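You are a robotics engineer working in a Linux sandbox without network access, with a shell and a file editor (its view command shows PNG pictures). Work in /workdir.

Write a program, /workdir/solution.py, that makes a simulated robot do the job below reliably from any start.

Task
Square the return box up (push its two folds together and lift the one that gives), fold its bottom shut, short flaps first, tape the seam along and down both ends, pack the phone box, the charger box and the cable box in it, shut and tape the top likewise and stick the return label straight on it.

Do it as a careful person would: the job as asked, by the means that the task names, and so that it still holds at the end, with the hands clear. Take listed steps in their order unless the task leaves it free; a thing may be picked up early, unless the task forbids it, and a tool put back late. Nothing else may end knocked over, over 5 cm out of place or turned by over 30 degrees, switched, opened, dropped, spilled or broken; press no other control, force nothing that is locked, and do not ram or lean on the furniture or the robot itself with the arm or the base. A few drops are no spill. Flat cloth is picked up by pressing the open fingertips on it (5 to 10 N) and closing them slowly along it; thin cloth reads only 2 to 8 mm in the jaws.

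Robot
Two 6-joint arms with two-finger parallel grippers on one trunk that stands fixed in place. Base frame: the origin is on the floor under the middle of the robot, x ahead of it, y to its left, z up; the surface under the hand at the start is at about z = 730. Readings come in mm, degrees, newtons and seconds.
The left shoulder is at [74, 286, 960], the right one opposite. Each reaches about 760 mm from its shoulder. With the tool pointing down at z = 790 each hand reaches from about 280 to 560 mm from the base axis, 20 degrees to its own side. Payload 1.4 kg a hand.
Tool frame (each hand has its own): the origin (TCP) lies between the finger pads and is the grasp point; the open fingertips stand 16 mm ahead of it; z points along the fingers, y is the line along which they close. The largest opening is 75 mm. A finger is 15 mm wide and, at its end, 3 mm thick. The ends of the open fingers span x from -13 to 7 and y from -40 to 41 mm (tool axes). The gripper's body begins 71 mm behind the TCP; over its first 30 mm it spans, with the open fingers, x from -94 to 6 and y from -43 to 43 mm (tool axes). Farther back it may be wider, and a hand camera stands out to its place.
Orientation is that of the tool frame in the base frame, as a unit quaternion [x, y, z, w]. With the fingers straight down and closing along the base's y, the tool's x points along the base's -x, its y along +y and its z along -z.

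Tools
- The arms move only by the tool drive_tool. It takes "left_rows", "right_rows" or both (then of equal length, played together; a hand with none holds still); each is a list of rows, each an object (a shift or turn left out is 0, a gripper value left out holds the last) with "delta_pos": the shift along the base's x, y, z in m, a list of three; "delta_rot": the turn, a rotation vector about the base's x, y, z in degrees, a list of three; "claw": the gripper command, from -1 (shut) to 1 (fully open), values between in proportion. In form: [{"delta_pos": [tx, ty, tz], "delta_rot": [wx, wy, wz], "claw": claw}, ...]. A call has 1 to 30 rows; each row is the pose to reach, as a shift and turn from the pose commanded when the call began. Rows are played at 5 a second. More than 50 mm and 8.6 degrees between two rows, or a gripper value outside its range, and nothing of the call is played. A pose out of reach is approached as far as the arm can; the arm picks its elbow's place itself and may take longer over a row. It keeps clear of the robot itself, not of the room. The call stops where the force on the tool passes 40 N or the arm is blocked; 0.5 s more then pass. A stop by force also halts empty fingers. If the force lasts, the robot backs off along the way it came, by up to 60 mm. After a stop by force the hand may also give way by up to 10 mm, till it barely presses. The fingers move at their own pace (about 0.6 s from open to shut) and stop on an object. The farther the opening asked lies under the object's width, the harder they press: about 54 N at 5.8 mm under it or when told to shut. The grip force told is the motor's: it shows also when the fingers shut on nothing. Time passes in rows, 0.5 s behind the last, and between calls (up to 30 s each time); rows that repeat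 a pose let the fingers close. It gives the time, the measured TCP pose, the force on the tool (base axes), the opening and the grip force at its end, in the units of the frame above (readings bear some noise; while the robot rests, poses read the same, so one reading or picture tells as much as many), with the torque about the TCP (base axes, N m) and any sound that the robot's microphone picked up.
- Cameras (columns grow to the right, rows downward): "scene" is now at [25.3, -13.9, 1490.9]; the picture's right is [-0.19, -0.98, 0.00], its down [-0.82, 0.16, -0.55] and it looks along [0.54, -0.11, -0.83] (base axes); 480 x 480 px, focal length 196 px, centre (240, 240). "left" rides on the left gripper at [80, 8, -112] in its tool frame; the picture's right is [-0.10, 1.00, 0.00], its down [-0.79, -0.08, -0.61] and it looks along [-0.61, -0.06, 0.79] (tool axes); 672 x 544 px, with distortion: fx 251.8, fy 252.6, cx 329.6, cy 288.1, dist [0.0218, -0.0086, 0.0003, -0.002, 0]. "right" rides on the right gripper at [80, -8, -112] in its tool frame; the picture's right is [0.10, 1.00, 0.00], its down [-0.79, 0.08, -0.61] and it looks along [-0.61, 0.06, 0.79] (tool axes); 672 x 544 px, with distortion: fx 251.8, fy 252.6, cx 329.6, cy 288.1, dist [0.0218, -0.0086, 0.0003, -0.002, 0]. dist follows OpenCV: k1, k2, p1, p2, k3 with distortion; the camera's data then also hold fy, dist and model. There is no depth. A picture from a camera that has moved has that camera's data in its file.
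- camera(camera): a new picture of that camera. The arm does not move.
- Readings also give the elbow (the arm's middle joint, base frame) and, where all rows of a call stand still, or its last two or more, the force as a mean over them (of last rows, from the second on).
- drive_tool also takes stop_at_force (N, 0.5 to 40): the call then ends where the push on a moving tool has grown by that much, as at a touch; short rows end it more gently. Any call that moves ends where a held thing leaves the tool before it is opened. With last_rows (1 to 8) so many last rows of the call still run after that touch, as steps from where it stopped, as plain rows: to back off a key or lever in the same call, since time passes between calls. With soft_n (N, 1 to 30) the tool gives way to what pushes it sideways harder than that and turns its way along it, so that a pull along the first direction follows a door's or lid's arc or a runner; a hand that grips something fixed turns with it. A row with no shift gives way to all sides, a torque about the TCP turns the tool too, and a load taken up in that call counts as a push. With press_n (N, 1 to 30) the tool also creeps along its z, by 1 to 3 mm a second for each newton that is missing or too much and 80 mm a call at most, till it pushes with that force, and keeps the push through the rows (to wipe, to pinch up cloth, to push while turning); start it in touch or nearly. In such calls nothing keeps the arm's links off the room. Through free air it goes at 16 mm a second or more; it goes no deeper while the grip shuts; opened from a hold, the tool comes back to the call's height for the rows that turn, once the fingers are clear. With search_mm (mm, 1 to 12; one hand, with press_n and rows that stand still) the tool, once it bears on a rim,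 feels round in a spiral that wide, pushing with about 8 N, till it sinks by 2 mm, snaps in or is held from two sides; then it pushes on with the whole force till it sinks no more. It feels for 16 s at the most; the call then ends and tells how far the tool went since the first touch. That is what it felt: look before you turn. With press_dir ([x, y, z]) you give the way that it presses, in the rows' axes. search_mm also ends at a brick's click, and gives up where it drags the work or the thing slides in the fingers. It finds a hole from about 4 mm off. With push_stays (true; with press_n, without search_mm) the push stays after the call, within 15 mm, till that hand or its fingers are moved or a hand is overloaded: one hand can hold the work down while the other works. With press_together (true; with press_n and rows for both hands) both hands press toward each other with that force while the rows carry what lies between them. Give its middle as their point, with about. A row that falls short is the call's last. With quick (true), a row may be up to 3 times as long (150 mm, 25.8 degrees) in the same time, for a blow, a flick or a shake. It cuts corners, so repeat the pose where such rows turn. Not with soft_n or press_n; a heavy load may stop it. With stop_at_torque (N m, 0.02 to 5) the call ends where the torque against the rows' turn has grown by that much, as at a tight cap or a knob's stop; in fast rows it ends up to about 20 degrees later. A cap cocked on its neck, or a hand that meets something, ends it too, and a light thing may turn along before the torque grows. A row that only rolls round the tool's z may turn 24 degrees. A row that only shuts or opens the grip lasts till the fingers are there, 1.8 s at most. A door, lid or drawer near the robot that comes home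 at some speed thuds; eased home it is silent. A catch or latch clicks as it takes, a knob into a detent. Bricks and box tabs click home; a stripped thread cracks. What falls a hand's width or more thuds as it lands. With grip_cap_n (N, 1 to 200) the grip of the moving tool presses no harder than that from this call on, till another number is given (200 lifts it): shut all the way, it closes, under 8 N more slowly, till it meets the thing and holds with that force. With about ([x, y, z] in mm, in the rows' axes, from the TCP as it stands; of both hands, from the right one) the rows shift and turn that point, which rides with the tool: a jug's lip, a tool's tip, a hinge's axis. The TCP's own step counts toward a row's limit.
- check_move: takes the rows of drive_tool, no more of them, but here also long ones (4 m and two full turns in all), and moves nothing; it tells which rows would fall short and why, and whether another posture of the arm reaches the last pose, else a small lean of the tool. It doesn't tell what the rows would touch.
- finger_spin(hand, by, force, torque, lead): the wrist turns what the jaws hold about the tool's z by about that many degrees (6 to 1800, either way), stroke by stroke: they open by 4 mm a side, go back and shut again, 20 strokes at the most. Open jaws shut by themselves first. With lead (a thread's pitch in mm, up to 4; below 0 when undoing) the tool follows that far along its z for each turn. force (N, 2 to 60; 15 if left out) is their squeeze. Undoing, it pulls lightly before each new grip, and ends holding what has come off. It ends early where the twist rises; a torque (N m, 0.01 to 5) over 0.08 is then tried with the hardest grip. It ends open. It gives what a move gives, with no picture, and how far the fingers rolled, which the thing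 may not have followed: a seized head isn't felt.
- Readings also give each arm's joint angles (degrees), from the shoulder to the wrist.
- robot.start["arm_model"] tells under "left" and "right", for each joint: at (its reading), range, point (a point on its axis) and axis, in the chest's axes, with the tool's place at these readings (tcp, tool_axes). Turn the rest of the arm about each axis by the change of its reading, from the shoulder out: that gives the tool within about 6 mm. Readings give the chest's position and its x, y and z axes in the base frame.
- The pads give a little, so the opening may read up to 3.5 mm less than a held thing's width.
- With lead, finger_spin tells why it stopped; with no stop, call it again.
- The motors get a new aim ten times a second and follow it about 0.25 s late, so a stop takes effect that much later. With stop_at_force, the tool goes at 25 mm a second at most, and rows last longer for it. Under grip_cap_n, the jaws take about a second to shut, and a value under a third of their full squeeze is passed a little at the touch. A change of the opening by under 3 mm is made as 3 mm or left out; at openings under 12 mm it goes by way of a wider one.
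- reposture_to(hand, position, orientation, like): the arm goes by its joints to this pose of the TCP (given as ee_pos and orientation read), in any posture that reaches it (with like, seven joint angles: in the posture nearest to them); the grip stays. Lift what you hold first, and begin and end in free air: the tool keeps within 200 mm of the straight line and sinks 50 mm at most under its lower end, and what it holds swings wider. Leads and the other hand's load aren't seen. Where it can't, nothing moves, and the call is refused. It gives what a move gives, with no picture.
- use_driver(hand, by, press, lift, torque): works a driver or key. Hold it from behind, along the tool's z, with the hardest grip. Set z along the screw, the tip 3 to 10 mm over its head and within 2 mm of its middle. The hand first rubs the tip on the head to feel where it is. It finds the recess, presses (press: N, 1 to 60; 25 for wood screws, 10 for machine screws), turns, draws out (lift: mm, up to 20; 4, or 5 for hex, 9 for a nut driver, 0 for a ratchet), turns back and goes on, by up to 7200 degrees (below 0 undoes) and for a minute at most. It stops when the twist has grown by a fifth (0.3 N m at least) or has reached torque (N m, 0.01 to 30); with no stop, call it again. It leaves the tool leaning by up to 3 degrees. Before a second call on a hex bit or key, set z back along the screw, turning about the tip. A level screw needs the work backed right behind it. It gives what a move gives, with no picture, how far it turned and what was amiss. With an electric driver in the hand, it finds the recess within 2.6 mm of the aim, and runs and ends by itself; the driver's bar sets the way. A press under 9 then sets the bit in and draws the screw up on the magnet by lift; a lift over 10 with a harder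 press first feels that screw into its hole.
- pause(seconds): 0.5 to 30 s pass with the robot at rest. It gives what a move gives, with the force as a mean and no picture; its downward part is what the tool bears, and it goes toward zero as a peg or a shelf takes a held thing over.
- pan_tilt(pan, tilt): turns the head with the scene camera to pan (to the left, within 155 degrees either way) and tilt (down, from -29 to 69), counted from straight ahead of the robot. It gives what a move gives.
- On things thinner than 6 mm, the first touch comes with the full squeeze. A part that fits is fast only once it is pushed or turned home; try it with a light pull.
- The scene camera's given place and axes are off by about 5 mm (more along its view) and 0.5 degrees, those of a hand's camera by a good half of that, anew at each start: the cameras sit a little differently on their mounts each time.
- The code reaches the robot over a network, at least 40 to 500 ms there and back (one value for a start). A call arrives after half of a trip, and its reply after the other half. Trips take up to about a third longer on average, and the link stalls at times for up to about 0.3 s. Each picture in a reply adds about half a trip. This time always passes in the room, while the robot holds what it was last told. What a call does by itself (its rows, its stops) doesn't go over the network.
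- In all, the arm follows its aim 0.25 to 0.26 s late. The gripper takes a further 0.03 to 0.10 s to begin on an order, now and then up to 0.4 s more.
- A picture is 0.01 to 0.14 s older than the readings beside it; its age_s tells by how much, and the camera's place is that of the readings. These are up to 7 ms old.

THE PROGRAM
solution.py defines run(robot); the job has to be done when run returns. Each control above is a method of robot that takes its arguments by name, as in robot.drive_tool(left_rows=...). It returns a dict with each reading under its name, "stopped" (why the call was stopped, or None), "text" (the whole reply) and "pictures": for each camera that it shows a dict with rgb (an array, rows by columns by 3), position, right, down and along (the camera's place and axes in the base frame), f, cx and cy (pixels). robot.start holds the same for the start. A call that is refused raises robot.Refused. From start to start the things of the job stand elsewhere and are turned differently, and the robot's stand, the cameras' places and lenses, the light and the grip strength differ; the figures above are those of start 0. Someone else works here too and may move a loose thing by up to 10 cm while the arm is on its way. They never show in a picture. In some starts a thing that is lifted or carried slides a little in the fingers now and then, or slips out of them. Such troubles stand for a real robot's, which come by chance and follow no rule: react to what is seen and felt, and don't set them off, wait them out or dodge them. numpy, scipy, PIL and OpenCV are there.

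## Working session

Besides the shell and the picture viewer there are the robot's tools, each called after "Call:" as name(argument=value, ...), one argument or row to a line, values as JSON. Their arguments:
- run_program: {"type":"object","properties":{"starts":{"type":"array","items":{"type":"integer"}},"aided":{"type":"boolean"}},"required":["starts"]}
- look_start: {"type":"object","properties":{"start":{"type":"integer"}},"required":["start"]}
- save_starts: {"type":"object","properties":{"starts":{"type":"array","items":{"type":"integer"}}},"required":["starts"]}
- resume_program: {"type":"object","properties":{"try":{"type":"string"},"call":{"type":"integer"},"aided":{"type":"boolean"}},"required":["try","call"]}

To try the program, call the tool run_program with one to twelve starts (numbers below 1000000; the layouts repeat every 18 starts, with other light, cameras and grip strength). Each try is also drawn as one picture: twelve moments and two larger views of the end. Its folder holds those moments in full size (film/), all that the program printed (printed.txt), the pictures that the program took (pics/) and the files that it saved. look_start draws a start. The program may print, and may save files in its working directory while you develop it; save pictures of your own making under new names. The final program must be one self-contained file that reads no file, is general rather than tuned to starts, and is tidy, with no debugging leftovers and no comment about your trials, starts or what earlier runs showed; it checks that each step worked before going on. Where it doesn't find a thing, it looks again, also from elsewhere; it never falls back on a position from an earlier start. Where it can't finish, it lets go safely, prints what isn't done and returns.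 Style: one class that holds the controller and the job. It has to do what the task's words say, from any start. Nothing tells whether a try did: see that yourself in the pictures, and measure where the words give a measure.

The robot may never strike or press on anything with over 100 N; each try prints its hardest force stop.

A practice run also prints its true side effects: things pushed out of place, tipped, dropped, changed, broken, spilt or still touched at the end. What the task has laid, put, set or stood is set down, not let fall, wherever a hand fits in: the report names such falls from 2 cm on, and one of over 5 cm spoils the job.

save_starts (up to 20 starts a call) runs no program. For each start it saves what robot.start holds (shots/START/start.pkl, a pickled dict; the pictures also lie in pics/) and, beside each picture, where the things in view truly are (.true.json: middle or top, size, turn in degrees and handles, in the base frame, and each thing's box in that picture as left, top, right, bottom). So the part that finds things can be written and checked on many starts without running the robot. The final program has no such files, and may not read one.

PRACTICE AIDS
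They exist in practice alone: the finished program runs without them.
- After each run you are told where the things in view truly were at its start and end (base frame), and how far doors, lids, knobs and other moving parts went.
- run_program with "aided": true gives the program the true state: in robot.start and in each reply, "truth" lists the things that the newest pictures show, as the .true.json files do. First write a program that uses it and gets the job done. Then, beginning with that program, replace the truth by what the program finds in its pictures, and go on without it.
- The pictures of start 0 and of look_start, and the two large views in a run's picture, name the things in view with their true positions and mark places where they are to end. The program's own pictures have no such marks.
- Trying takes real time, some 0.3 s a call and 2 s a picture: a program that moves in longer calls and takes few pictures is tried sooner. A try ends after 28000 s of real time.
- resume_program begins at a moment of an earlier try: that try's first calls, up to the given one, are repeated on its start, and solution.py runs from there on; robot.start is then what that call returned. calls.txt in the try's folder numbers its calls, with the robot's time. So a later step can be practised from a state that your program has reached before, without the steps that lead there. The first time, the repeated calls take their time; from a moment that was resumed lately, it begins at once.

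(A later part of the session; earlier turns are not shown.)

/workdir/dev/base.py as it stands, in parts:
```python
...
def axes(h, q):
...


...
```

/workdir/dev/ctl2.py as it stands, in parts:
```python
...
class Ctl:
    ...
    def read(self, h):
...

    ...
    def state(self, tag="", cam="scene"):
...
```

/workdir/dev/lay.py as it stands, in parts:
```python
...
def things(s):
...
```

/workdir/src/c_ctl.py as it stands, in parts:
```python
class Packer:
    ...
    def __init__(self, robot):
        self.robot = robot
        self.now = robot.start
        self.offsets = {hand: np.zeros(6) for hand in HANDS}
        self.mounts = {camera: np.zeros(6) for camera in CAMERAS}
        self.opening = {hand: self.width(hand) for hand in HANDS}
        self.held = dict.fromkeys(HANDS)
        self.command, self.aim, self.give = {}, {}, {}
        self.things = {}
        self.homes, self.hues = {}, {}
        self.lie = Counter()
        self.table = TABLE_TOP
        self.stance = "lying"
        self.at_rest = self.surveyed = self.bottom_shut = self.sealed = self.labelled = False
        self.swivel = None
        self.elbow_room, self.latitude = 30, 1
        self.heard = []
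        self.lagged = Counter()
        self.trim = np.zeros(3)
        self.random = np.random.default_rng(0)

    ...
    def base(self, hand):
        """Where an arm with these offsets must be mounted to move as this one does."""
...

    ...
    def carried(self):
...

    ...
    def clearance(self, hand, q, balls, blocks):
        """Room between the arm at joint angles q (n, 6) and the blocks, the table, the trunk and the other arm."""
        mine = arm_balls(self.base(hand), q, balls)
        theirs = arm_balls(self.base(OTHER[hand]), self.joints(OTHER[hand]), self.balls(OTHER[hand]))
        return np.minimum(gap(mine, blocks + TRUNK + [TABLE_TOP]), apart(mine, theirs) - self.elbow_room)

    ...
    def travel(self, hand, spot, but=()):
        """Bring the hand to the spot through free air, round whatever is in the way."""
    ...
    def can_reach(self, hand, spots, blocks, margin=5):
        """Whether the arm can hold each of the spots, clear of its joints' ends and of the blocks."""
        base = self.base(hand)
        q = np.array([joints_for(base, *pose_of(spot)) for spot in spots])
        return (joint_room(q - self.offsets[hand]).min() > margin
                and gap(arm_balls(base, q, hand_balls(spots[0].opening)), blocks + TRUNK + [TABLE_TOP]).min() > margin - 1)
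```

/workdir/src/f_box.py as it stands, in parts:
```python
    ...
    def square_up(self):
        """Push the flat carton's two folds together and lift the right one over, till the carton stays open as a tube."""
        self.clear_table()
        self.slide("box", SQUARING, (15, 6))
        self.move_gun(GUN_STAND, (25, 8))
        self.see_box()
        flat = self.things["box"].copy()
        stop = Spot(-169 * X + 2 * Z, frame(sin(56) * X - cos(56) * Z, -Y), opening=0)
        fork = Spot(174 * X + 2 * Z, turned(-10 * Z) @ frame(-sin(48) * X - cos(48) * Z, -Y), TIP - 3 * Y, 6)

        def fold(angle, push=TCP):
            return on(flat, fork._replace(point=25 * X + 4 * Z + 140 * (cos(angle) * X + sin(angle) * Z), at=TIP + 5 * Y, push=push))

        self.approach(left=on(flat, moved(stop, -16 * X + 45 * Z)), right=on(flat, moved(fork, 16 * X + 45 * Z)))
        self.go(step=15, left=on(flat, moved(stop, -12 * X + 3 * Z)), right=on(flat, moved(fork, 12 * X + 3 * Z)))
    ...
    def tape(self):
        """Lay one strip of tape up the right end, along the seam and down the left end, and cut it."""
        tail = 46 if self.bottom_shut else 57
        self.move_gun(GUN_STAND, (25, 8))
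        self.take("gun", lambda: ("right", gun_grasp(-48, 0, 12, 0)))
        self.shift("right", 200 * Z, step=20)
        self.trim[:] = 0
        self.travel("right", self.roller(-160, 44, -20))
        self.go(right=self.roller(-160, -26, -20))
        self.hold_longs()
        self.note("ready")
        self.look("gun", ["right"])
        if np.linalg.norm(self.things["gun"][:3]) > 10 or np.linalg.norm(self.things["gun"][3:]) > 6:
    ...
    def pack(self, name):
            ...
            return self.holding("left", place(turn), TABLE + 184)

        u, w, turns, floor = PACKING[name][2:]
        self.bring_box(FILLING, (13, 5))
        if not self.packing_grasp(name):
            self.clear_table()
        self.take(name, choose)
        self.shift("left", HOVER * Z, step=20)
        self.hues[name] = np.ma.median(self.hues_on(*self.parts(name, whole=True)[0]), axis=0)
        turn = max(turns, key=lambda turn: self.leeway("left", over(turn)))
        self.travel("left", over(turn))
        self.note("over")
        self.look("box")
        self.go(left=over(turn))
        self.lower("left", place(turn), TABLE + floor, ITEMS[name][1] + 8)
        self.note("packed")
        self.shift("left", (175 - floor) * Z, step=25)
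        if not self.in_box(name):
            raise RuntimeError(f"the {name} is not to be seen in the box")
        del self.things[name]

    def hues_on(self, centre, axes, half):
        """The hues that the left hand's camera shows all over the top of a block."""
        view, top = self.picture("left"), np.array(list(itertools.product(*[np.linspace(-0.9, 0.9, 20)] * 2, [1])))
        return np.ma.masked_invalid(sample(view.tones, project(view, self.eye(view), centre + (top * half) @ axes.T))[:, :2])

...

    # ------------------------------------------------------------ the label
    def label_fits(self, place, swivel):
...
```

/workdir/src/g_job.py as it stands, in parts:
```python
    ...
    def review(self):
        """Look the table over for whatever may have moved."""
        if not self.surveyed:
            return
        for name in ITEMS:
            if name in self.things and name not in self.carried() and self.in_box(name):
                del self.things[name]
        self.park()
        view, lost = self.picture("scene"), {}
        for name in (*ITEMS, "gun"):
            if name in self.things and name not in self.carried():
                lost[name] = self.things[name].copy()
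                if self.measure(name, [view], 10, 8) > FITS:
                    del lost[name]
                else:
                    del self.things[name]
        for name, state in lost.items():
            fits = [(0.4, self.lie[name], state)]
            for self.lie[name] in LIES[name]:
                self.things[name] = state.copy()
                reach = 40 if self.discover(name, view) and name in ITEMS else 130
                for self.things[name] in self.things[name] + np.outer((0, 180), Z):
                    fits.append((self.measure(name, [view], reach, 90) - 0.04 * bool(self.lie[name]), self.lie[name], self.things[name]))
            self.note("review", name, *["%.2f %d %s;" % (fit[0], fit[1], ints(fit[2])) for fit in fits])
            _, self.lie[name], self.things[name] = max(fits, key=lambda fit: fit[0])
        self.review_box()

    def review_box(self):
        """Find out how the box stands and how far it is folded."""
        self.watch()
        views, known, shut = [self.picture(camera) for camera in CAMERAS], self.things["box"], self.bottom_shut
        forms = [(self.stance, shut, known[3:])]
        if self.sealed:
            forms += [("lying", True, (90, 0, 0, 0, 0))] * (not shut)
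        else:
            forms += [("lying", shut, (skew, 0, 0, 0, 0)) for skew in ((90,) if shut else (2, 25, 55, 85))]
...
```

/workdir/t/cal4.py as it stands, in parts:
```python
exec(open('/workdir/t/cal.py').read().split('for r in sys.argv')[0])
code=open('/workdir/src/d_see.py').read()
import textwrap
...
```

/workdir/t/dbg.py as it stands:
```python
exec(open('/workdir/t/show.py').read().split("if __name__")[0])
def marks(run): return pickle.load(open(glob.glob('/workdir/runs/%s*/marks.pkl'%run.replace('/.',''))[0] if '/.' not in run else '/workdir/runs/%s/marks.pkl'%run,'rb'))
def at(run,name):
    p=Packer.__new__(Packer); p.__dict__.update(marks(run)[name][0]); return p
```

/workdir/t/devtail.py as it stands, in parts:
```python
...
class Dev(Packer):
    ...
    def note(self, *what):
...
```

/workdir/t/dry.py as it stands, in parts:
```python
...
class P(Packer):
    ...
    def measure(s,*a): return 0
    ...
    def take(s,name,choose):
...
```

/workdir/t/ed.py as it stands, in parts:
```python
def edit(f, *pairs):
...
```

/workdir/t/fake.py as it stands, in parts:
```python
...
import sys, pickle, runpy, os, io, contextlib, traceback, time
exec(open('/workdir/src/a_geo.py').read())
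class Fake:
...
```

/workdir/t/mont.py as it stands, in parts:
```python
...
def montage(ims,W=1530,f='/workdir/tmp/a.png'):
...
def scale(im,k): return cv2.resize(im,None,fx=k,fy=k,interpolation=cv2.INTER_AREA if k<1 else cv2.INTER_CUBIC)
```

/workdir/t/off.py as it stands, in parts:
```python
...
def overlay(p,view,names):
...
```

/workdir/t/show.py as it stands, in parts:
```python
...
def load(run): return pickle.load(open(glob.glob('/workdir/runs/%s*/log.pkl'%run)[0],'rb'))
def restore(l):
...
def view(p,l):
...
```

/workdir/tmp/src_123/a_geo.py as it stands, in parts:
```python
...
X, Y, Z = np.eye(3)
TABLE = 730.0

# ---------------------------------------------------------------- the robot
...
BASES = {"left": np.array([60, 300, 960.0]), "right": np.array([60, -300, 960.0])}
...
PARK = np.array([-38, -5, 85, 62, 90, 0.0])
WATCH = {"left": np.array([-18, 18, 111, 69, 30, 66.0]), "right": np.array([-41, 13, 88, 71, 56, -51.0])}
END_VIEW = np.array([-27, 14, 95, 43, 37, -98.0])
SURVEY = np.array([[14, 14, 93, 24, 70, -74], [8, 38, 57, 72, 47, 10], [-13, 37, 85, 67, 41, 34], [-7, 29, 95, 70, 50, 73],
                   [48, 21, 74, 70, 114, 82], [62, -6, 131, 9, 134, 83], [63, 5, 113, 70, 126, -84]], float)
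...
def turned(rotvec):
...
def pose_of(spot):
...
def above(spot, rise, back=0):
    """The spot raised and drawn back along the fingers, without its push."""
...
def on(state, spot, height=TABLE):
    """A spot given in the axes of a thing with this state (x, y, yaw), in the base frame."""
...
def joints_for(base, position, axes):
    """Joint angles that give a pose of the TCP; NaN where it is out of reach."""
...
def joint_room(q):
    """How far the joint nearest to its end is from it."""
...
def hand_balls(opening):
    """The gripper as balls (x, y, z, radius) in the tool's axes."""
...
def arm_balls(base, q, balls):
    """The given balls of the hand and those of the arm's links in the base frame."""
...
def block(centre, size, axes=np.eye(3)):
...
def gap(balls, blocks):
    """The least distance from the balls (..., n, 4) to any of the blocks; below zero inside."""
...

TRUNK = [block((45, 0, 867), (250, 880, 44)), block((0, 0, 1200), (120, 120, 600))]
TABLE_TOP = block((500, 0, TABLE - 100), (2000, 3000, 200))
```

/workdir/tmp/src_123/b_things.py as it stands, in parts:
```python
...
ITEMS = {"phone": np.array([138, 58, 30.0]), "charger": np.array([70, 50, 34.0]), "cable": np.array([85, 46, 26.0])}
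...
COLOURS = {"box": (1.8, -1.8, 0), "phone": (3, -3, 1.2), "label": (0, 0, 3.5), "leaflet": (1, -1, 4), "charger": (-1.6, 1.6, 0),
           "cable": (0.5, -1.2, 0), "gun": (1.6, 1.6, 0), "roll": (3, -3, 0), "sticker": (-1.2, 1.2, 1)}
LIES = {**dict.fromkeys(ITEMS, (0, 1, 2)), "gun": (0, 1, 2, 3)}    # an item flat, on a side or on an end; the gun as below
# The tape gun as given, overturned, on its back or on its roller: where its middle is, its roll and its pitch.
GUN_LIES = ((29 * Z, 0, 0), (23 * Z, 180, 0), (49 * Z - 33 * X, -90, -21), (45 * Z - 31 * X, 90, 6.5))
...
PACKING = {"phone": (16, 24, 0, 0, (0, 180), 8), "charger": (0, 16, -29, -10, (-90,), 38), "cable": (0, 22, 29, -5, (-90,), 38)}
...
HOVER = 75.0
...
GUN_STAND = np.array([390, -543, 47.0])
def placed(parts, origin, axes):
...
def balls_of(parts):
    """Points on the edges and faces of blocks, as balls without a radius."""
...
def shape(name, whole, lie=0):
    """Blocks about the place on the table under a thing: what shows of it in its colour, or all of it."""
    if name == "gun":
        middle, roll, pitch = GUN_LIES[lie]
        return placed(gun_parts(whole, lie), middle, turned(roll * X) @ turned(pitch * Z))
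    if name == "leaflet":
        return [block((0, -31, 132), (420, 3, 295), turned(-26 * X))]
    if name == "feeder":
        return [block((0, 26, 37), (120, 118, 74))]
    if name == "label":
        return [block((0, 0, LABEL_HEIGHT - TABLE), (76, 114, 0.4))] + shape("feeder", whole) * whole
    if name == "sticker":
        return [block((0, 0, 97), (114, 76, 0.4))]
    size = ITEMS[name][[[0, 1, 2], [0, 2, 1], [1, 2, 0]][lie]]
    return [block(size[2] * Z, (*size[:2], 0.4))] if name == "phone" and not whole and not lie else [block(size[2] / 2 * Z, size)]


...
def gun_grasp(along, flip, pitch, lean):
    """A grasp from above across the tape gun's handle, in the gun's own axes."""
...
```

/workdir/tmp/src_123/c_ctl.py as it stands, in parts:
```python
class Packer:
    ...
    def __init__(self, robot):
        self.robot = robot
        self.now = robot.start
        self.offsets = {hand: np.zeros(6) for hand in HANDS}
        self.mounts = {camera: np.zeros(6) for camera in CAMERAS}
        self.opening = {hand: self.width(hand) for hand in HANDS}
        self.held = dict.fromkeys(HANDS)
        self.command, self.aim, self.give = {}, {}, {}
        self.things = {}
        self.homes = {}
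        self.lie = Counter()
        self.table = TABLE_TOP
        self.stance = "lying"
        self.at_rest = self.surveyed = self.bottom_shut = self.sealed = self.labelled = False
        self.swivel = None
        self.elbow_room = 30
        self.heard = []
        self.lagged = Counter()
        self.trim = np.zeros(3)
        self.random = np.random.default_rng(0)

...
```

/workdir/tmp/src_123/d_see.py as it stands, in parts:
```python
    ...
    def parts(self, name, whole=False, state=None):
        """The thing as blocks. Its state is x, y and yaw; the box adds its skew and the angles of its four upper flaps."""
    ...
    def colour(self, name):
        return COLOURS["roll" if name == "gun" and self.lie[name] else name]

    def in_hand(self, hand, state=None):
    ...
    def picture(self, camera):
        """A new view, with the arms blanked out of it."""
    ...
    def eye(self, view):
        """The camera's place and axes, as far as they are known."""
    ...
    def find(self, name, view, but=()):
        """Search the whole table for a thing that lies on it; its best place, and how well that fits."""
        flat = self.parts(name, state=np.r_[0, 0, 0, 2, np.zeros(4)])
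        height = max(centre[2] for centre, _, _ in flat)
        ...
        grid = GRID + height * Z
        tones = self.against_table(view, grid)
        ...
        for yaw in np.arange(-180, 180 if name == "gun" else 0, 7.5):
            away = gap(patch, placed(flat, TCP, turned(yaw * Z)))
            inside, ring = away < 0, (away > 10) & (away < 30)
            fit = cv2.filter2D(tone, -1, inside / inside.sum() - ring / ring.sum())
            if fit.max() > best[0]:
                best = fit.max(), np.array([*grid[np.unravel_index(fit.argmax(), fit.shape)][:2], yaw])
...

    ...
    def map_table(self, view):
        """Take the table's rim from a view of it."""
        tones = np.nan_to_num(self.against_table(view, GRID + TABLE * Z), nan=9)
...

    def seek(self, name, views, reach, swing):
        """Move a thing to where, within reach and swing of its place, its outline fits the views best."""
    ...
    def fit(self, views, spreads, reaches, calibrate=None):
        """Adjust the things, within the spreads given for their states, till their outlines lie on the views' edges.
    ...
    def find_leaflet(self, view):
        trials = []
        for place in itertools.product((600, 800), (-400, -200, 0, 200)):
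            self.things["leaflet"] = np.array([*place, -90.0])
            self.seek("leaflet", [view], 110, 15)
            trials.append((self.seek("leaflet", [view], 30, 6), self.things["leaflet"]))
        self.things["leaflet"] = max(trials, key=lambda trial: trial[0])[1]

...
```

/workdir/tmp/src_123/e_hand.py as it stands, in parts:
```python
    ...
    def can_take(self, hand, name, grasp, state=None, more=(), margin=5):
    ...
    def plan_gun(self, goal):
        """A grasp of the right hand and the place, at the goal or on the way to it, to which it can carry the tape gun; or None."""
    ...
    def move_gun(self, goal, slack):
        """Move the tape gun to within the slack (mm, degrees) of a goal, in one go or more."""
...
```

View /workdir/runs/124_start1012/film.png

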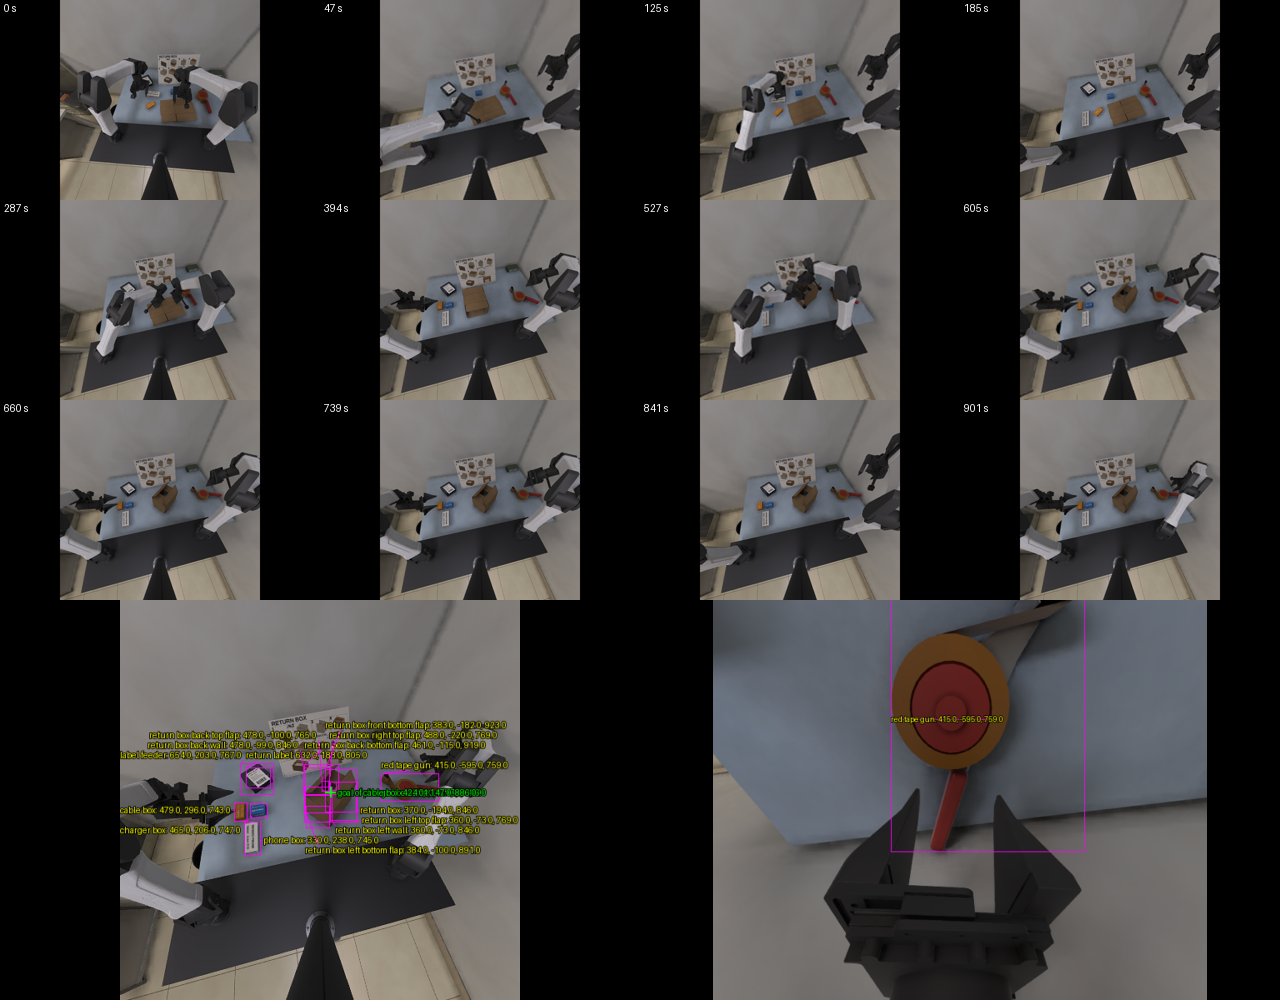

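```bash
cd /workdir/t; cat > q7.py <<'EOF'
exec(open('/workdir/t/dbg.py').read())
import os
seen={}
for d in sorted(glob.glob('/workdir/runs/1[12][234]_start*')):
    run=os.path.basename(d)
    if run[:3] not in ('112','113','124'): continue
    s=int(run.split('start')[1]); p=at(run+'/.','square_up0')
    c,a,h=p.table; C=c+np.array(list(itertools.product((-1,1),(-1,1),[0])))*(h+12)@a.T
    R=C[np.argsort(C[:,1])[:2]]; R=R[np.argsort(R[:,0])]
    seen.setdefault(s%18,[]).append((s,R[:,:2].round().astype(int).tolist(),int(C[:,1].max()),p.things['gun'].round().tolist(),p.things['leaflet'].round().tolist()))
for k in sorted(seen):
    for v in seen[k]: print(k,*v,TRUE[k].get('leaflet',np.zeros(3)).round())
for name,q in [('park',PARK),('watch',WATCH['right']),('end',END_VIEW)]+[('s',q) for q in SURVEY]:
    b=arm_balls(BASES['right'],q,hand_balls(75)); i=(b[:,1]-b[:,3]).argmin(); print(name,b[i].round(),(b[i,1]-b[i,3]).round())
for n,sp in (('stand',on(GUN_STAND,gun_grasp(-48,0,12,0))),('1012',above(on(np.array([419,-595,68.]),gun_grasp(-48,0,0,0)),75))):
    q=joints_for(BASES['right'],*pose_of(sp)); b=arm_balls(BASES['right'],q,hand_balls(60)); i=(b[:,1]-b[:,3]).argmin(); print(n,b[i].round(),(b[i,1]-b[i,3]).round())
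ims=[cv2.imread('/workdir/runs/124_start%d/film/%s'%(s,sorted(os.listdir('/workdir/runs/124_start%d/film'%s))[3]))[:,:,::-1] for s in (1012,1013,1014,1016,1010,1019)]
montage([scale(i,.85) for i in ims])
EOF
python3 q7.py
```

```text
0 0 [[186, -878], [934, -878]] 310 [521.0, -644.0, 6.0] [809.0, -388.0, -86.0] [ 806. -387.  -86.]
0 1008 [[194, -854], [946, -854]] 317 [526.0, -640.0, 8.0] [811.0, -386.0, -85.0] [ 806. -387.  -86.]
1 1 [[194, -822], [898, -822]] 361 [466.0, -536.0, -10.0] [766.0, -349.0, -89.0] [ 763. -352.  -89.]
1 109 [[202, -842], [926, -842]] 361 [468.0, -539.0, -10.0] [768.0, -351.0, -89.0] [ 763. -352.  -89.]
1 1009 [[190, -822], [902, -822]] 365 [467.0, -537.0, -10.0] [766.0, -350.0, -89.0] [ 763. -352.  -89.]
2 2 [[196, -773], [961, -778]] 415 [539.0, -502.0, 33.0] [830.0, -256.0, -89.0] [ 827. -255.  -89.]
2 1010 [[190, -774], [958, -774]] 422 [544.0, -503.0, 33.0] [834.0, -254.0, -89.0] [ 827. -255.  -89.]
3 3 [[194, -866], [958, -866]] 318 [507.0, -580.0, -13.0] [804.0, -344.0, -86.0] [ 799. -345.  -86.]
3 111 [[186, -878], [942, -878]] 306 [504.0, -579.0, -13.0] [802.0, -344.0, -86.0] [ 799. -345.  -86.]
3 1011 [[185, -876], [948, -881]] 319 [504.0, -583.0, -10.0] [802.0, -343.0, -86.0] [ 799. -345.  -86.]
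4 4 [[201, -737], [932, -730]] 475 [478.0, -402.0, 5.0] [773.0, -134.0, -85.0] [ 768. -137.  -85.]
4 1012 [[212, -758], [956, -753]] 470 [480.0, -404.0, 8.0] [774.0, -136.0, -85.0] [ 768. -137.  -85.]
5 5 [[194, -930], [914, -930]] 270 [537.0, -658.0, 32.0] [804.0, -378.0, -89.0] [ 797. -380.  -90.]
5 113 [[198, -938], [918, -938]] 262 [533.0, -654.0, 28.0] [804.0, -377.0, -89.0] [ 797. -380.  -90.]
5 1013 [[186, -950], [914, -950]] 262 [533.0, -657.0, 28.0] [804.0, -379.0, -89.0] [ 797. -380.  -90.]
6 6 [[202, -846], [934, -846]] 365 [540.0, -558.0, 26.0] [803.0, -279.0, -90.0] [ 797. -280.  -90.]
6 114 [[190, -826], [902, -826]] 362 [537.0, -557.0, 26.0] [800.0, -280.0, -90.0] [ 797. -280.  -90.]
6 1014 [[196, -852], [923, -848]] 369 [540.0, -558.0, 27.0] [629.0, -271.0, -91.0] [ 797. -280.  -90.]
7 7 [[186, -822], [898, -822]] 362 [505.0, -575.0, -5.0] [779.0, -274.0, -89.0] [ 776. -274.  -89.]
7 1015 [[202, -840], [922, -835]] 362 [506.0, -576.0, -5.0] [780.0, -274.0, -89.0] [ 776. -274.  -89.]
8 8 [[202, -894], [938, -894]] 322 [533.0, -595.0, -8.0] [803.0, -331.0, -90.0] [ 797. -330.  -90.]
8 1016 [[198, -902], [930, -902]] 317 [532.0, -597.0, -9.0] [802.0, -332.0, -90.0] [ 797. -330.  -90.]
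9 9 [[200, -799], [988, -793]] 414 [528.0, -538.0, 6.0] [849.0, -152.0, -91.0] [ 843. -152.  -91.]
9 117 [[202, -776], [980, -769]] 431 [529.0, -536.0, 6.0] [850.0, -150.0, -91.0] [ 843. -152.  -91.]
9 1017 [[190, -778], [950, -778]] 409 [527.0, -539.0, 6.0] [848.0, -154.0, -91.0] [ 843. -152.  -91.]
10 10 [[190, -914], [946, -914]] 270 [562.0, -680.0, -2.0] [843.0, -371.0, -89.0] [ 839. -373.  -90.]
10 118 [[186, -938], [954, -938]] 266 [564.0, -686.0, -4.0] [845.0, -373.0, -89.0] [ 839. -373.  -90.]
10 1018 [[202, -922], [970, -922]] 270 [561.0, -678.0, -1.0] [843.0, -371.0, -89.0] [ 839. -373.  -90.]
11 119 [[190, -830], [914, -830]] 366 [512.0, -587.0, -2.0] [784.0, -288.0, -88.0] [ 778. -292.  -88.]
11 1019 [[192, -831], [912, -827]] 374 [509.0, -588.0, -2.0] [781.0, -289.0, -88.0] [ 778. -292.  -88.]
12 120 [[191, -857], [895, -853]] 325 [547.0, -616.0, 11.0] [774.0, -291.0, -89.0] [ 769. -293.  -89.]
13 13 [[194, -850], [918, -850]] 362 [471.0, -576.0, -13.0] [774.0, -379.0, -90.0] [ 770. -379.  -90.]
14 122 [[202, -894], [970, -894]] 297 [513.0, -622.0, 25.0] [832.0, -314.0, -91.0] [ 827. -315.  -92.]
15 123 [[205, -907], [928, -901]] 302 [504.0, -589.0, 36.0] [801.0, -343.0, -90.0] [ 795. -344.  -90.]
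16 124 [[198, -778], [922, -778]] 422 [521.0, -447.0, 24.0] [803.0, -229.0, -90.0] [ 797. -230.  -90.]
17 125 [[194, -894], [914, -894]] 310 [434.0, -559.0, -4.0] [771.0, -350.0, -91.0] [ 766. -350.  -91.]
park [ 315. -587. 1208.    0.] -587.0
watch [ 339. -561. 1033.    0.] -561.0
end [ 441. -537. 1020.   21.] -558.0
s [  92. -292. 1011.   46.] -338.0
s [ 112. -293. 1002.   46.] -338.0
s [ 468. -394. 1092.   40.] -434.0
s [ 442. -347. 1104.   40.] -387.0
s [  86. -271. 1009.   46.] -317.0
s [  56. -307. 1223.   52.] -359.0
s [  71. -278. 1013.   46.] -324.0
stand [ 343. -709.  802.    0.] -709.0
1012 [ 439. -756.  898.    0.] -756.0
```

View /workdir/tmp/a.png

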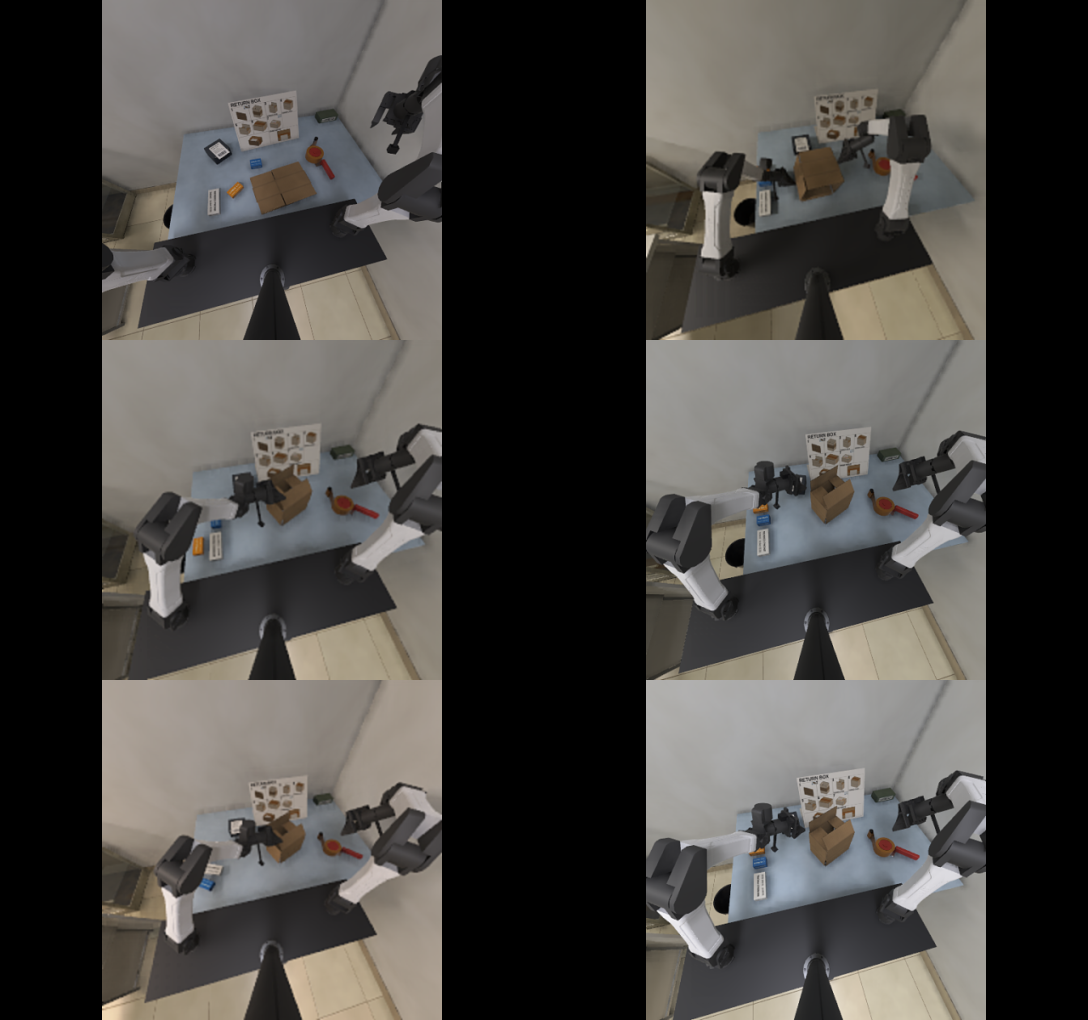

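```bash
cd /workdir/t; cat > q7.py <<'EOF'
exec(open('/workdir/t/dbg.py').read())
for m in ('seal1','seal6'):
    p=at('124_start1012/.',m)
    g,end=p.plan_gun(GUN_STAND)
    def play(c):
        for i,r in enumerate(c['right']):
            q=joints_for(BASES['right'],*r[:2]); b=arm_balls(p.base('right'),q+p.offsets['right'],hand_balls(r[2])); y=b[:,1]-b[:,3]; n=len(hand_balls(60))
            if i>11: print(i+1,'hand',y[:n].min().round(),'arm',y[n:].min().round(),end='; ')
    p.play=play; p.travel('right',above(on(p.things['gun'],g),HOVER)); print()
ims=[]
for run in ('124_start1014','124_start1013'):
    L=load(run); p=restore(L[0]); v=view(p,L[0]); p.map_table(v)
    for place in itertools.product((600, 800), (-400, -200, 0, 200)):
        p.things["leaflet"] = np.array([*place, -90.0]); p.seek("leaflet", [v], 110, 15); s=p.seek("leaflet", [v], 30, 6); a=p.things['leaflet'].copy()
        print(place,round(s,1),a.round(),len(p.marks('leaflet',v,5).points),round(p.measure('leaflet',[v],10,5),2),p.things['leaflet'].round())
    p.things['leaflet']=np.array([629,-271,-91.]); ims.append(scale(overlay(p,v,['leaflet']),.6))
montage(ims)
EOF
python3 q7.py
```

```text
13 hand -696.0 arm -681.0; 14 hand -702.0 arm -689.0; 15 hand -707.0 arm -697.0; 16 hand -715.0 arm -705.0; 17 hand -728.0 arm -713.0; 18 hand -739.0 arm -720.0; 19 hand -749.0 arm -727.0; 20 hand -756.0 arm -727.0; 
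13 hand -701.0 arm -681.0; 14 hand -704.0 arm -689.0; 15 hand -707.0 arm -697.0; 16 hand -715.0 arm -705.0; 17 hand -731.0 arm -713.0; 18 hand -745.0 arm -720.0; 19 hand -759.0 arm -726.0; 20 hand -756.0 arm -726.0; 
(600, -400) 35.7 [ 640. -264.  -92.] 72 0.65 [ 638. -267.  -91.]
(600, -200) 39.8 [ 640. -266.  -91.] 72 0.64 [ 638. -267.  -91.]
(600, 0) 17.5 [648. -79. -93.] 74 0.32 [644. -77. -92.]
(600, 200) 14.6 [568. 101. -90.] 76 0.31 [570. 101. -89.]
(800, -400) 37.5 [ 806. -279.  -90.] 62 0.7 [ 811. -276.  -90.]
(800, -200) 39.1 [ 806. -279.  -89.] 62 0.7 [ 811. -276.  -90.]
(800, 0) 23.1 [ 796. -125.  -82.] 66 0.37 [ 792. -123.  -82.]
(800, 200) 11.2 [806.  78. -90.] 66 0.24 [809.  77. -90.]
(600, -400) 22.3 [ 688. -356.  -79.] 60 0.37 [ 690. -355.  -79.]
(600, -200) 20.0 [ 575. -302.  -75.] 64 0.33 [ 575. -298.  -78.]
(600, 0) 19.4 [ 562. -129.  -92.] 72 0.34 [ 560. -132.  -94.]
(600, 200) 15.3 [514. 120. -75.] 74 0.16 [514. 124. -75.]
(800, -400) 32.0 [ 800. -386.  -90.] 56 0.64 [ 802. -387.  -90.]
(800, -200) 16.2 [ 774. -209.  -82.] 62 0.35 [ 776. -207.  -82.]
(800, 0) 11.3 [ 829. -108.  -88.] 62 0.27 [ 828. -107.  -89.]
(800, 200) 7.2 [696. 206. -98.] 62 0.1 [696. 209. -98.]
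```

View /workdir/tmp/a.png

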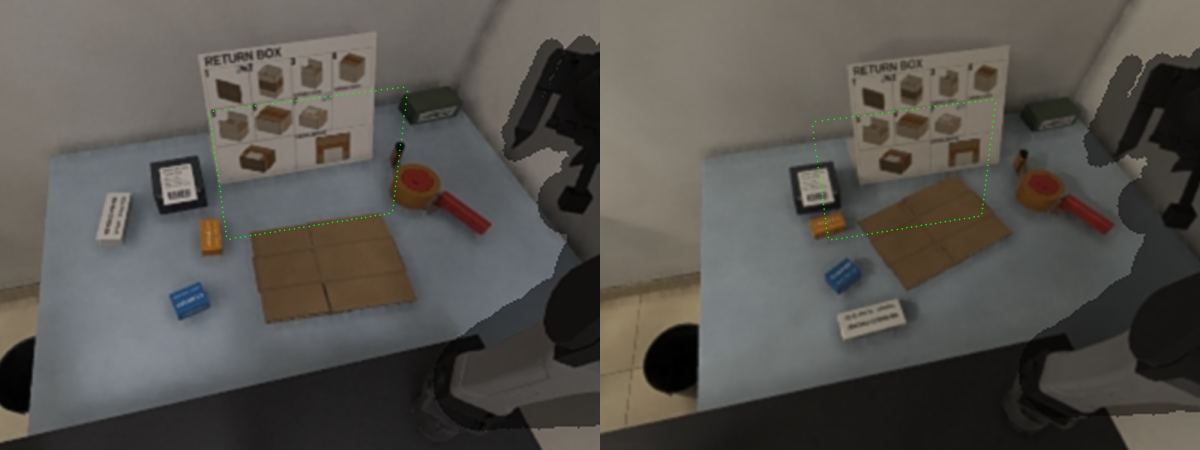

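```bash
cd /workdir; cat > t/e1.py <<'EOF'
from ed import edit
import re
s=open('src/f_box.py').read()
a=s.index('    def hues_on('); b=s.index('    # ------------------------------------------------------------ the label')
s=s[:a]+'''    def check_seat(self, name):
        """Make sure that a lifted item sits in the left hand as it was meant to be taken."""
        view, fits = self.picture("left"), []
        for off in range(-96, 97, 12):
            self.things[name] = np.r_[off * self.held["left"].axes[:, 0], 0, 0, 0]
            fits.append((self.measure(name, [view], 24, 12) - 0.12 * bool(off), self.things[name]))
        seat, self.things[name] = max(fits, key=lambda fit: fit[0])[1], np.zeros(6)
        self.note("seat", name, seat.round(1), *["%.2f" % f for f in (fits[8][0], max(fit[0] for fit in fits[:7] + fits[10:]))])
        if np.linalg.norm(seat[:3]) > 11 or np.linalg.norm(seat[3:]) > 9:
            raise RuntimeError(f"the {name} sits askew in the fingers")

'''+s[b:]
open('src/f_box.py','w').write(s)
edit('src/f_box.py',
('''        self.hues[name] = np.ma.median(self.hues_on(*self.parts(name, whole=True)[0]), axis=0)
''','''        self.check_seat(name)
'''),
('''        if not self.in_box(name):
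''','''        self.lie[name] = PACKED
        if self.measure(name, [self.picture("left")], 20, 10) < 0.4:
'''),
('''        del self.things[name]

    def check_seat''','''        self.note("inbox", name, "%.2f %d" % self.share)
        del self.things[name]

    def check_seat'''),
('''        self.move_gun(GUN_STAND, (25, 8))
        self.take("gun", lambda: ("right", gun_grasp(-48, 0, 12, 0)))
''','''        grasp = gun_grasp(-48, 0, 12, 0)
        self.move_gun(GUN_STAND, (25, 8) if self.latitude == 1 and self.can_take("right", "gun", grasp, margin=1) else (12, 4))
        self.take("gun", lambda: ("right", grasp))
'''),
('''        tail = 46 if self.bottom_shut else 57
        grasp = gun_grasp(-48, 0, 12, 0)
''','''        tail, grasp = 46 if self.bottom_shut else 57, gun_grasp(-48, 0, 12, 0)
'''),
)
edit('src/c_ctl.py',('''        self.homes, self.hues = {}, {}
''','''        self.homes = {}
'''),
('self.table = TABLE_TOP','self.table, self.fixtures = TABLE_TOP, FIXTURES'),
('gap(mine, blocks + TRUNK + [TABLE_TOP])','gap(mine, blocks + self.fixtures)'),
('blocks + TRUNK + [TABLE_TOP]).min()','blocks + self.fixtures).min()'),
('the blocks, the table, the trunk and the other arm','the blocks, the fixtures and the other arm'))
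edit('src/a_geo.py',('''TRUNK = [block((45, 0, 867), (250, 880, 44)), block((0, 0, 1200), (120, 120, 600))]
TABLE_TOP = block((500, 0, TABLE - 100), (2000, 3000, 200))
''','''TABLE_TOP = block((500, 0, TABLE - 100), (2000, 3000, 200))
FIXTURES = [TABLE_TOP, block((45, 0, 867), (250, 880, 44)), block((0, 0, 1200), (120, 120, 600))]    # with the robot's trunk
'''),
('TABLE = 730.0\n','TABLE, TABLE_WIDTH = 730.0, 1200\n'))
edit('src/b_things.py',
('''# The tape gun as given''','''PACKED = 3           # the lie of an item in the box
# The tape gun as given'''),
('''    size = ITEMS[name][[[0, 1, 2], [0, 2, 1], [1, 2, 0]][lie]]
    return [block(size[2] * Z, (*size[:2], 0.4))] if name == "phone" and not whole and not lie else [block(size[2] / 2 * Z, size)]
''','''    if lie == PACKED:
        return placed(shape(name, whole), PACKING[name][-1] * Z, np.eye(3))
    size = ITEMS[name][[[0, 1, 2], [0, 2, 1], [1, 2, 0]][lie]]
    return [block(size[2] * Z, (*size[:2], 0.4))] if name == "phone" and not whole and not lie else [block(size[2] / 2 * Z, size)]
'''))
edit('src/d_see.py',
('''        return COLOURS["roll" if name == "gun" and self.lie[name] else name]
''','''        if name == "phone" and self.lie[name] == PACKED:
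            return COLOURS["sticker"]
        return COLOURS["roll" if name == "gun" and self.lie[name] else name]
'''),
('''"""Take the table's rim from a view of it."""''','''"""Take the table's rim from a view of it. A wall runs along its right side."""'''),
('''turned(yaw * Z))

    def seek''','''turned(yaw * Z))
        self.fixtures = FIXTURES + [block((500, points[:, 1].max() - TABLE_WIDTH - 100, 1000), (2000, 200, 2000))]

    def seek'''),
('''        trials = []
        for place in itertools.product((600, 800), (-400, -200, 0, 200)):
            self.things["leaflet"] = np.array([*place, -90.0])
            self.seek("leaflet", [view], 110, 15)
            trials.append((self.seek("leaflet", [view], 30, 6), self.things["leaflet"]))
''','''        """Search along the back of the table for the leaflet that stands there."""
        trials, back = [], balls_of([self.table])[:, 0].max()
        for y in range(-500, 201, 100):
            self.things["leaflet"] = np.array([back - 115, y, -90])
            self.seek("leaflet", [view], 64, 15)
            trials.append((self.seek("leaflet", [view], 24, 6), self.things["leaflet"]))
'''))
edit('src/g_job.py',('''        for name in ITEMS:
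            if name in self.things and name not in self.carried() and self.in_box(name):
                del self.things[name]
''',''),
('''        self.review_box()

''','''        self.review_box()
        for name in ITEMS:
            if name in self.things and name not in self.carried() and self.in_box(self.things[name]):
                del self.things[name]

    def in_box(self, state):
        inside = np.abs((state[:3] - self.things["box"][:3]) @ turned(self.things["box"][2] * Z))[:2] < (95, 70)
        return self.bottom_shut and self.stance == "standing" and inside.all()

'''))
EOF
PYTHONPATH=t python3 t/e1.py; grep -n "TRUNK" src/* t/*.py | cut -c1-140; cd t; cat > q7.py <<'EOF'
exec(open('/workdir/t/dbg.py').read())
import os,multiprocessing
for h in (120,150,170,185,200):
    sp=above(on(GUN_STAND,gun_grasp(-48,0,12,0)),h); q=joints_for(BASES['right'],*pose_of(sp)); print(h,q.round(),joint_room(q).round(1))
def one(run):
    s=int(run.split('start')[1]); L=load(run+'/.' if 0 else run); p=restore(L[0]); v=view(p,L[0]); p.lie=Counter(); p.map_table(v); p.find_leaflet(v)
    out='%s wall %d leaflet %s'%(run,p.fixtures[-1][0][1]+100,(p.things['leaflet']-TRUE[s%18]['leaflet']).round())
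    if run.startswith('124'):
        for i,l in enumerate(L):
            st=l['state']; h=st['held']['left']
            if h and l['camera']=='left' and 'name' not in l:
                p=restore(l); v=view(p,l); p.picture=lambda c: v; o=[]; p.note=lambda *a: o.append(a)
                try: p.check_seat(h.name)
                except RuntimeError as e: o.append('ASKEW')
                out+='\n    '+str(o)
                if i+4<len(L):
                    l=L[i+4]; p=restore(l); v=view(p,l); a=p.things[h.name].copy(); p.lie[h.name]=PACKED; sh=p.measure(h.name,[v],20,10)
                    out+=' inbox %.2f %d %s'%(sh,p.share[1],(p.things[h.name]-a).round())
    return out
runs=[os.path.basename(d) for d in sorted(glob.glob('/workdir/runs/1[12][234]_start*')) if os.path.basename(d)[:3] in ('113','124')]+['112_start4','112_start7','112_start13']
with multiprocessing.Pool(2) as pool:
    for o in pool.imap(one,runs): print(o)
EOF
python3 q7.py
```

```text
t/dry.py:14:                if np.isfinite(q[h]).all(): s.rec(where,h[0]+' trunk',gap(b[h],TRUNK),2)
t/dry.py:44:                if s.room_round('box',[new])>10 and gap(balls_of(s.parts('box',True,new)),TRUNK)>10: break
t/e1.py:47:('gap(mine, blocks + TRUNK + [TABLE_TOP])','gap(mine, blocks + self.fixtures)'),
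t/e1.py:48:('blocks + TRUNK + [TABLE_TOP]).min()','blocks + self.fixtures).min()'),
t/e1.py:50:edit('src/a_geo.py',('''TRUNK = [block((45, 0, 867), (250, 880, 44)), block((0, 0, 1200), (120, 120, 600))]
t/pick_views.py:5:blocks=TRUNK+[block((500,0,730),(2000,3000,200)),block((800,0,900),(300,2000,250))]
t/reg.py:10:        r=joint_room(q).min(); gp=gap(arm_balls('left',q,hand_balls(g.opening)),[open_box]+TRUNK).min() if r>-50 else -99
t/room.py:9:        if not np.isnan(q[0]): s.trunk.append((round(float(gap(arm_balls(h,joints_for(h,*pose_of(spot)),hand_balls(s.opening[h])
t/t8.py:6:        st=p.things[n]; best=None; obs=p.obstacles(but=[n])+TRUNK+[TABLE_TOP]
120 [-53.  40.  78.  65.  78.  79.] 23.4
150 [-53.  38.  73.  71.  78.  79.] 17.4
170 [-53.  38.  69.  75.  78.  79.] 13.1
185 [-53.  38.  66.  78.  78.  79.] 9.8
200 [-53.  38.  63.  82.  78.  79.] 6.3
113_start109 wall -838 leaflet [40. -5. -1.]
113_start111 wall -894 leaflet [-4.  5. -0.]
113_start113 wall -938 leaflet [12.  1.  0.]
113_start114 wall -838 leaflet [0. 1. 0.]
113_start117 wall -770 leaflet [12. 12.  1.]
113_start118 wall -934 leaflet [13. -9. -3.]
113_start119 wall -834 leaflet [22.  0. -3.]
113_start120 wall -878 leaflet [-3. 19. -1.]
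113_start122 wall -902 leaflet [ 25. -10.  -1.]
113_start123 wall -898 leaflet [13. -7.  0.]
113_start124 wall -778 leaflet [8. 6. 0.]
113_start125 wall -890 leaflet [ 7. -6.  0.]
124_start1008 wall -882 leaflet [-0. 14.  0.]
    [('seat', 'phone', array([-0.4,  0.3,  0.9, -0. ,  0.3,  0.1]), '1.00', '0.28')] inbox 1.00 62 [ 1.  0. -1.]
    [('seat', 'charger', array([-3.2,  0.1,  0.6,  0. , -0.4, -0. ]), '1.00', '0.63')] inbox 0.97 37 [ 3. -0.  0.]
    [('seat', 'cable', array([-0.8,  0.2,  1. , -0.1, -0. ,  0.1]), '1.00', '0.08')] inbox 0.97 37 [ 1.  1. -0.]
124_start1009 wall -834 leaflet [16.  9. -1.]
    [('seat', 'phone', array([-0.4, -0.1,  0.9,  0. ,  1.1,  0. ]), '1.00', '0.25')] inbox 1.00 60 [ 2. -1. -1.]
    [('seat', 'charger', array([-1.2, -0.3,  0.9,  0.1, -0.2, -0. ]), '1.00', '0.68')] inbox 1.00 31 [-1.  2.  0.]
    [('seat', 'cable', array([-2. , -0.2,  1.1, -0.1,  0.2,  0.1]), '1.00', '0.38')] inbox 1.00 34 [ 1. -1. -0.]
124_start1010 wall -778 leaflet [21. 10. -1.]
    [('seat', 'phone', array([-0.9, -0.2,  0.9,  0. ,  1.3,  0. ]), '0.97', '0.33')] inbox 1.00 62 [ 0. -1. -1.]
    [('seat', 'charger', array([-0.8,  0.1,  1.7,  0.1, -0. , -0.1]), '1.00', '0.78')] inbox 1.00 31 [-0. -1. -1.]
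    [('seat', 'cable', array([-1.8, -0.2,  0.8,  0. , -0.1,  0. ]), '0.76', '0.38')] inbox 0.88 40 [ 3. -2.  0.]
124_start1011 wall -882 leaflet [19.  0. -0.]
    [('seat', 'phone', array([-2.3,  0.4,  0.4, -0.1, -0.5,  0.2]), '0.91', '0.21')] inbox 1.00 60 [-1. -0. -2.]
    [('seat', 'charger', array([-1. ,  0. ,  1.2,  0.1,  0.1, -0.1]), '1.00', '0.68')] inbox 1.00 31 [0. 1. 0.]
    [('seat', 'cable', array([-0.6, -0. ,  1.2,  0. , -0.1, -0. ]), '1.00', '0.28')] inbox 0.97 32 [ 0.  2. -0.]
124_start1012 wall -730 leaflet [26.  0. -0.]
124_start1013 wall -938 leaflet [ 4. -7.  0.]
    [('seat', 'phone', array([ 0.3,  0.1,  1.8,  0.1,  2.4, -0.1]), '1.00', '0.26')] inbox 1.00 60 [ 1. -2. -1.]
    [('seat', 'charger', array([-0.6,  0.1,  1.8,  0. ,  0.2, -0.1]), '1.00', '0.33')] inbox 0.97 33 [ 0. -0. -0.]
124_start1014 wall -834 leaflet [12.  4.  1.]
    [('seat', 'phone', array([-0.2,  0.2,  1.2, -0. ,  1.4,  0.1]), '1.00', '0.33')] inbox 1.00 62 [ 0. -2. -1.]
    [('seat', 'charger', array([-1.4, -0.1,  1.2, -0.1, -0. ,  0.1]), '1.00', '0.83')] inbox 0.97 33 [ 1.  0. -0.]
    [('seat', 'cable', array([-0.3, -0.1,  1.8, -0.1, -0.1,  0.1]), '1.00', '0.13')] inbox 1.00 35 [ 1. -0. -0.]
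124_start1015 wall -838 leaflet [28.  0. -1.]
    [('seat', 'phone', array([-1. , -0.1,  0.8,  0.1,  2.5, -0.2]), '0.97', '0.22')] inbox 1.00 62 [ 2. -1. -1.]
    [('seat', 'charger', array([-0.4,  0. ,  1.4,  0. , -0.1, -0.1]), '1.00', '0.34')] inbox 0.97 34 [-2. -0. -0.]
    [('seat', 'cable', array([-0.1, -0.1,  1.6,  0. , -0.5, -0.1]), '1.00', '0.13')] inbox 1.00 37 [-1. -2. -0.]
124_start1016 wall -882 leaflet [17. -5.  0.]
    [('seat', 'phone', array([-1.2, -0.1,  0.8,  0. ,  2.1,  0.1]), '1.00', '0.28')] inbox 1.00 60 [ 1.  0. -1.]
    [('seat', 'charger', array([-1.4, -0.1,  1.6,  0. , -0.1, -0. ]), '1.00', '0.34')] inbox 1.00 31 [ 1. -1.  0.]
    [('seat', 'cable', array([-0.9, -0. ,  1.8,  0. ,  0.3, -0.1]), '1.00', '0.28')] inbox 1.00 32 [ 1. -2. -0.]
124_start1017 wall -790 leaflet [ 8. -2. -2.]
    [('seat', 'phone', array([72.1, -0.2, 21.3,  0.1,  1.9, -0.1]), '0.64', '0.85'), 'ASKEW'] inbox 0.42 62 [  6.   3. -11.]
    [('seat', 'charger', array([-0.8,  0. ,  1.5,  0.1, -0.1, -0.1]), '1.00', '0.34')] inbox 0.74 31 [-10.   9.  -1.]
124_start1018 wall -930 leaflet [32.  8.  0.]
    [('seat', 'phone', array([ 0.4,  0.3,  1.2, -0.1, -0.8,  0.2]), '1.00', '0.28')] inbox 1.00 62 [-0. -1. -1.]
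    [('seat', 'charger', array([-1.3, -0. ,  1.6,  0.1,  0.1, -0. ]), '1.00', '0.33')] inbox 1.00 31 [ 1.  0. -0.]
    [('seat', 'cable', array([-0.9,  0.3,  1.3, -0.1, -0.3,  0.1]), '0.94', '0.33')] inbox 1.00 32 [-0. -0. -0.]
124_start1019 wall -826 leaflet [19. 10. -2.]
    [('seat', 'phone', array([-0.1,  0.3,  1.8, -0. ,  2.6,  0.2]), '1.00', '0.28')] inbox 1.00 62 [-1. -1. -0.]
    [('seat', 'charger', array([-1.6,  0.2,  1.7, -0.2,  0.2,  0.2]), '1.00', '0.15')] inbox 0.97 33 [-0.  1. -0.]
    [('seat', 'cable', array([-1.8, -0.1,  1.2, -0. ,  0.1, -0. ]), '1.00', '0.33')] inbox 0.89 38 [ 2. -1.  0.]
112_start4 wall -726 leaflet [ 8.  7. -0.]
112_start7 wall -838 leaflet [-7.  6. -1.]
112_start13 wall -838 leaflet [ 4. -5.  0.]
```

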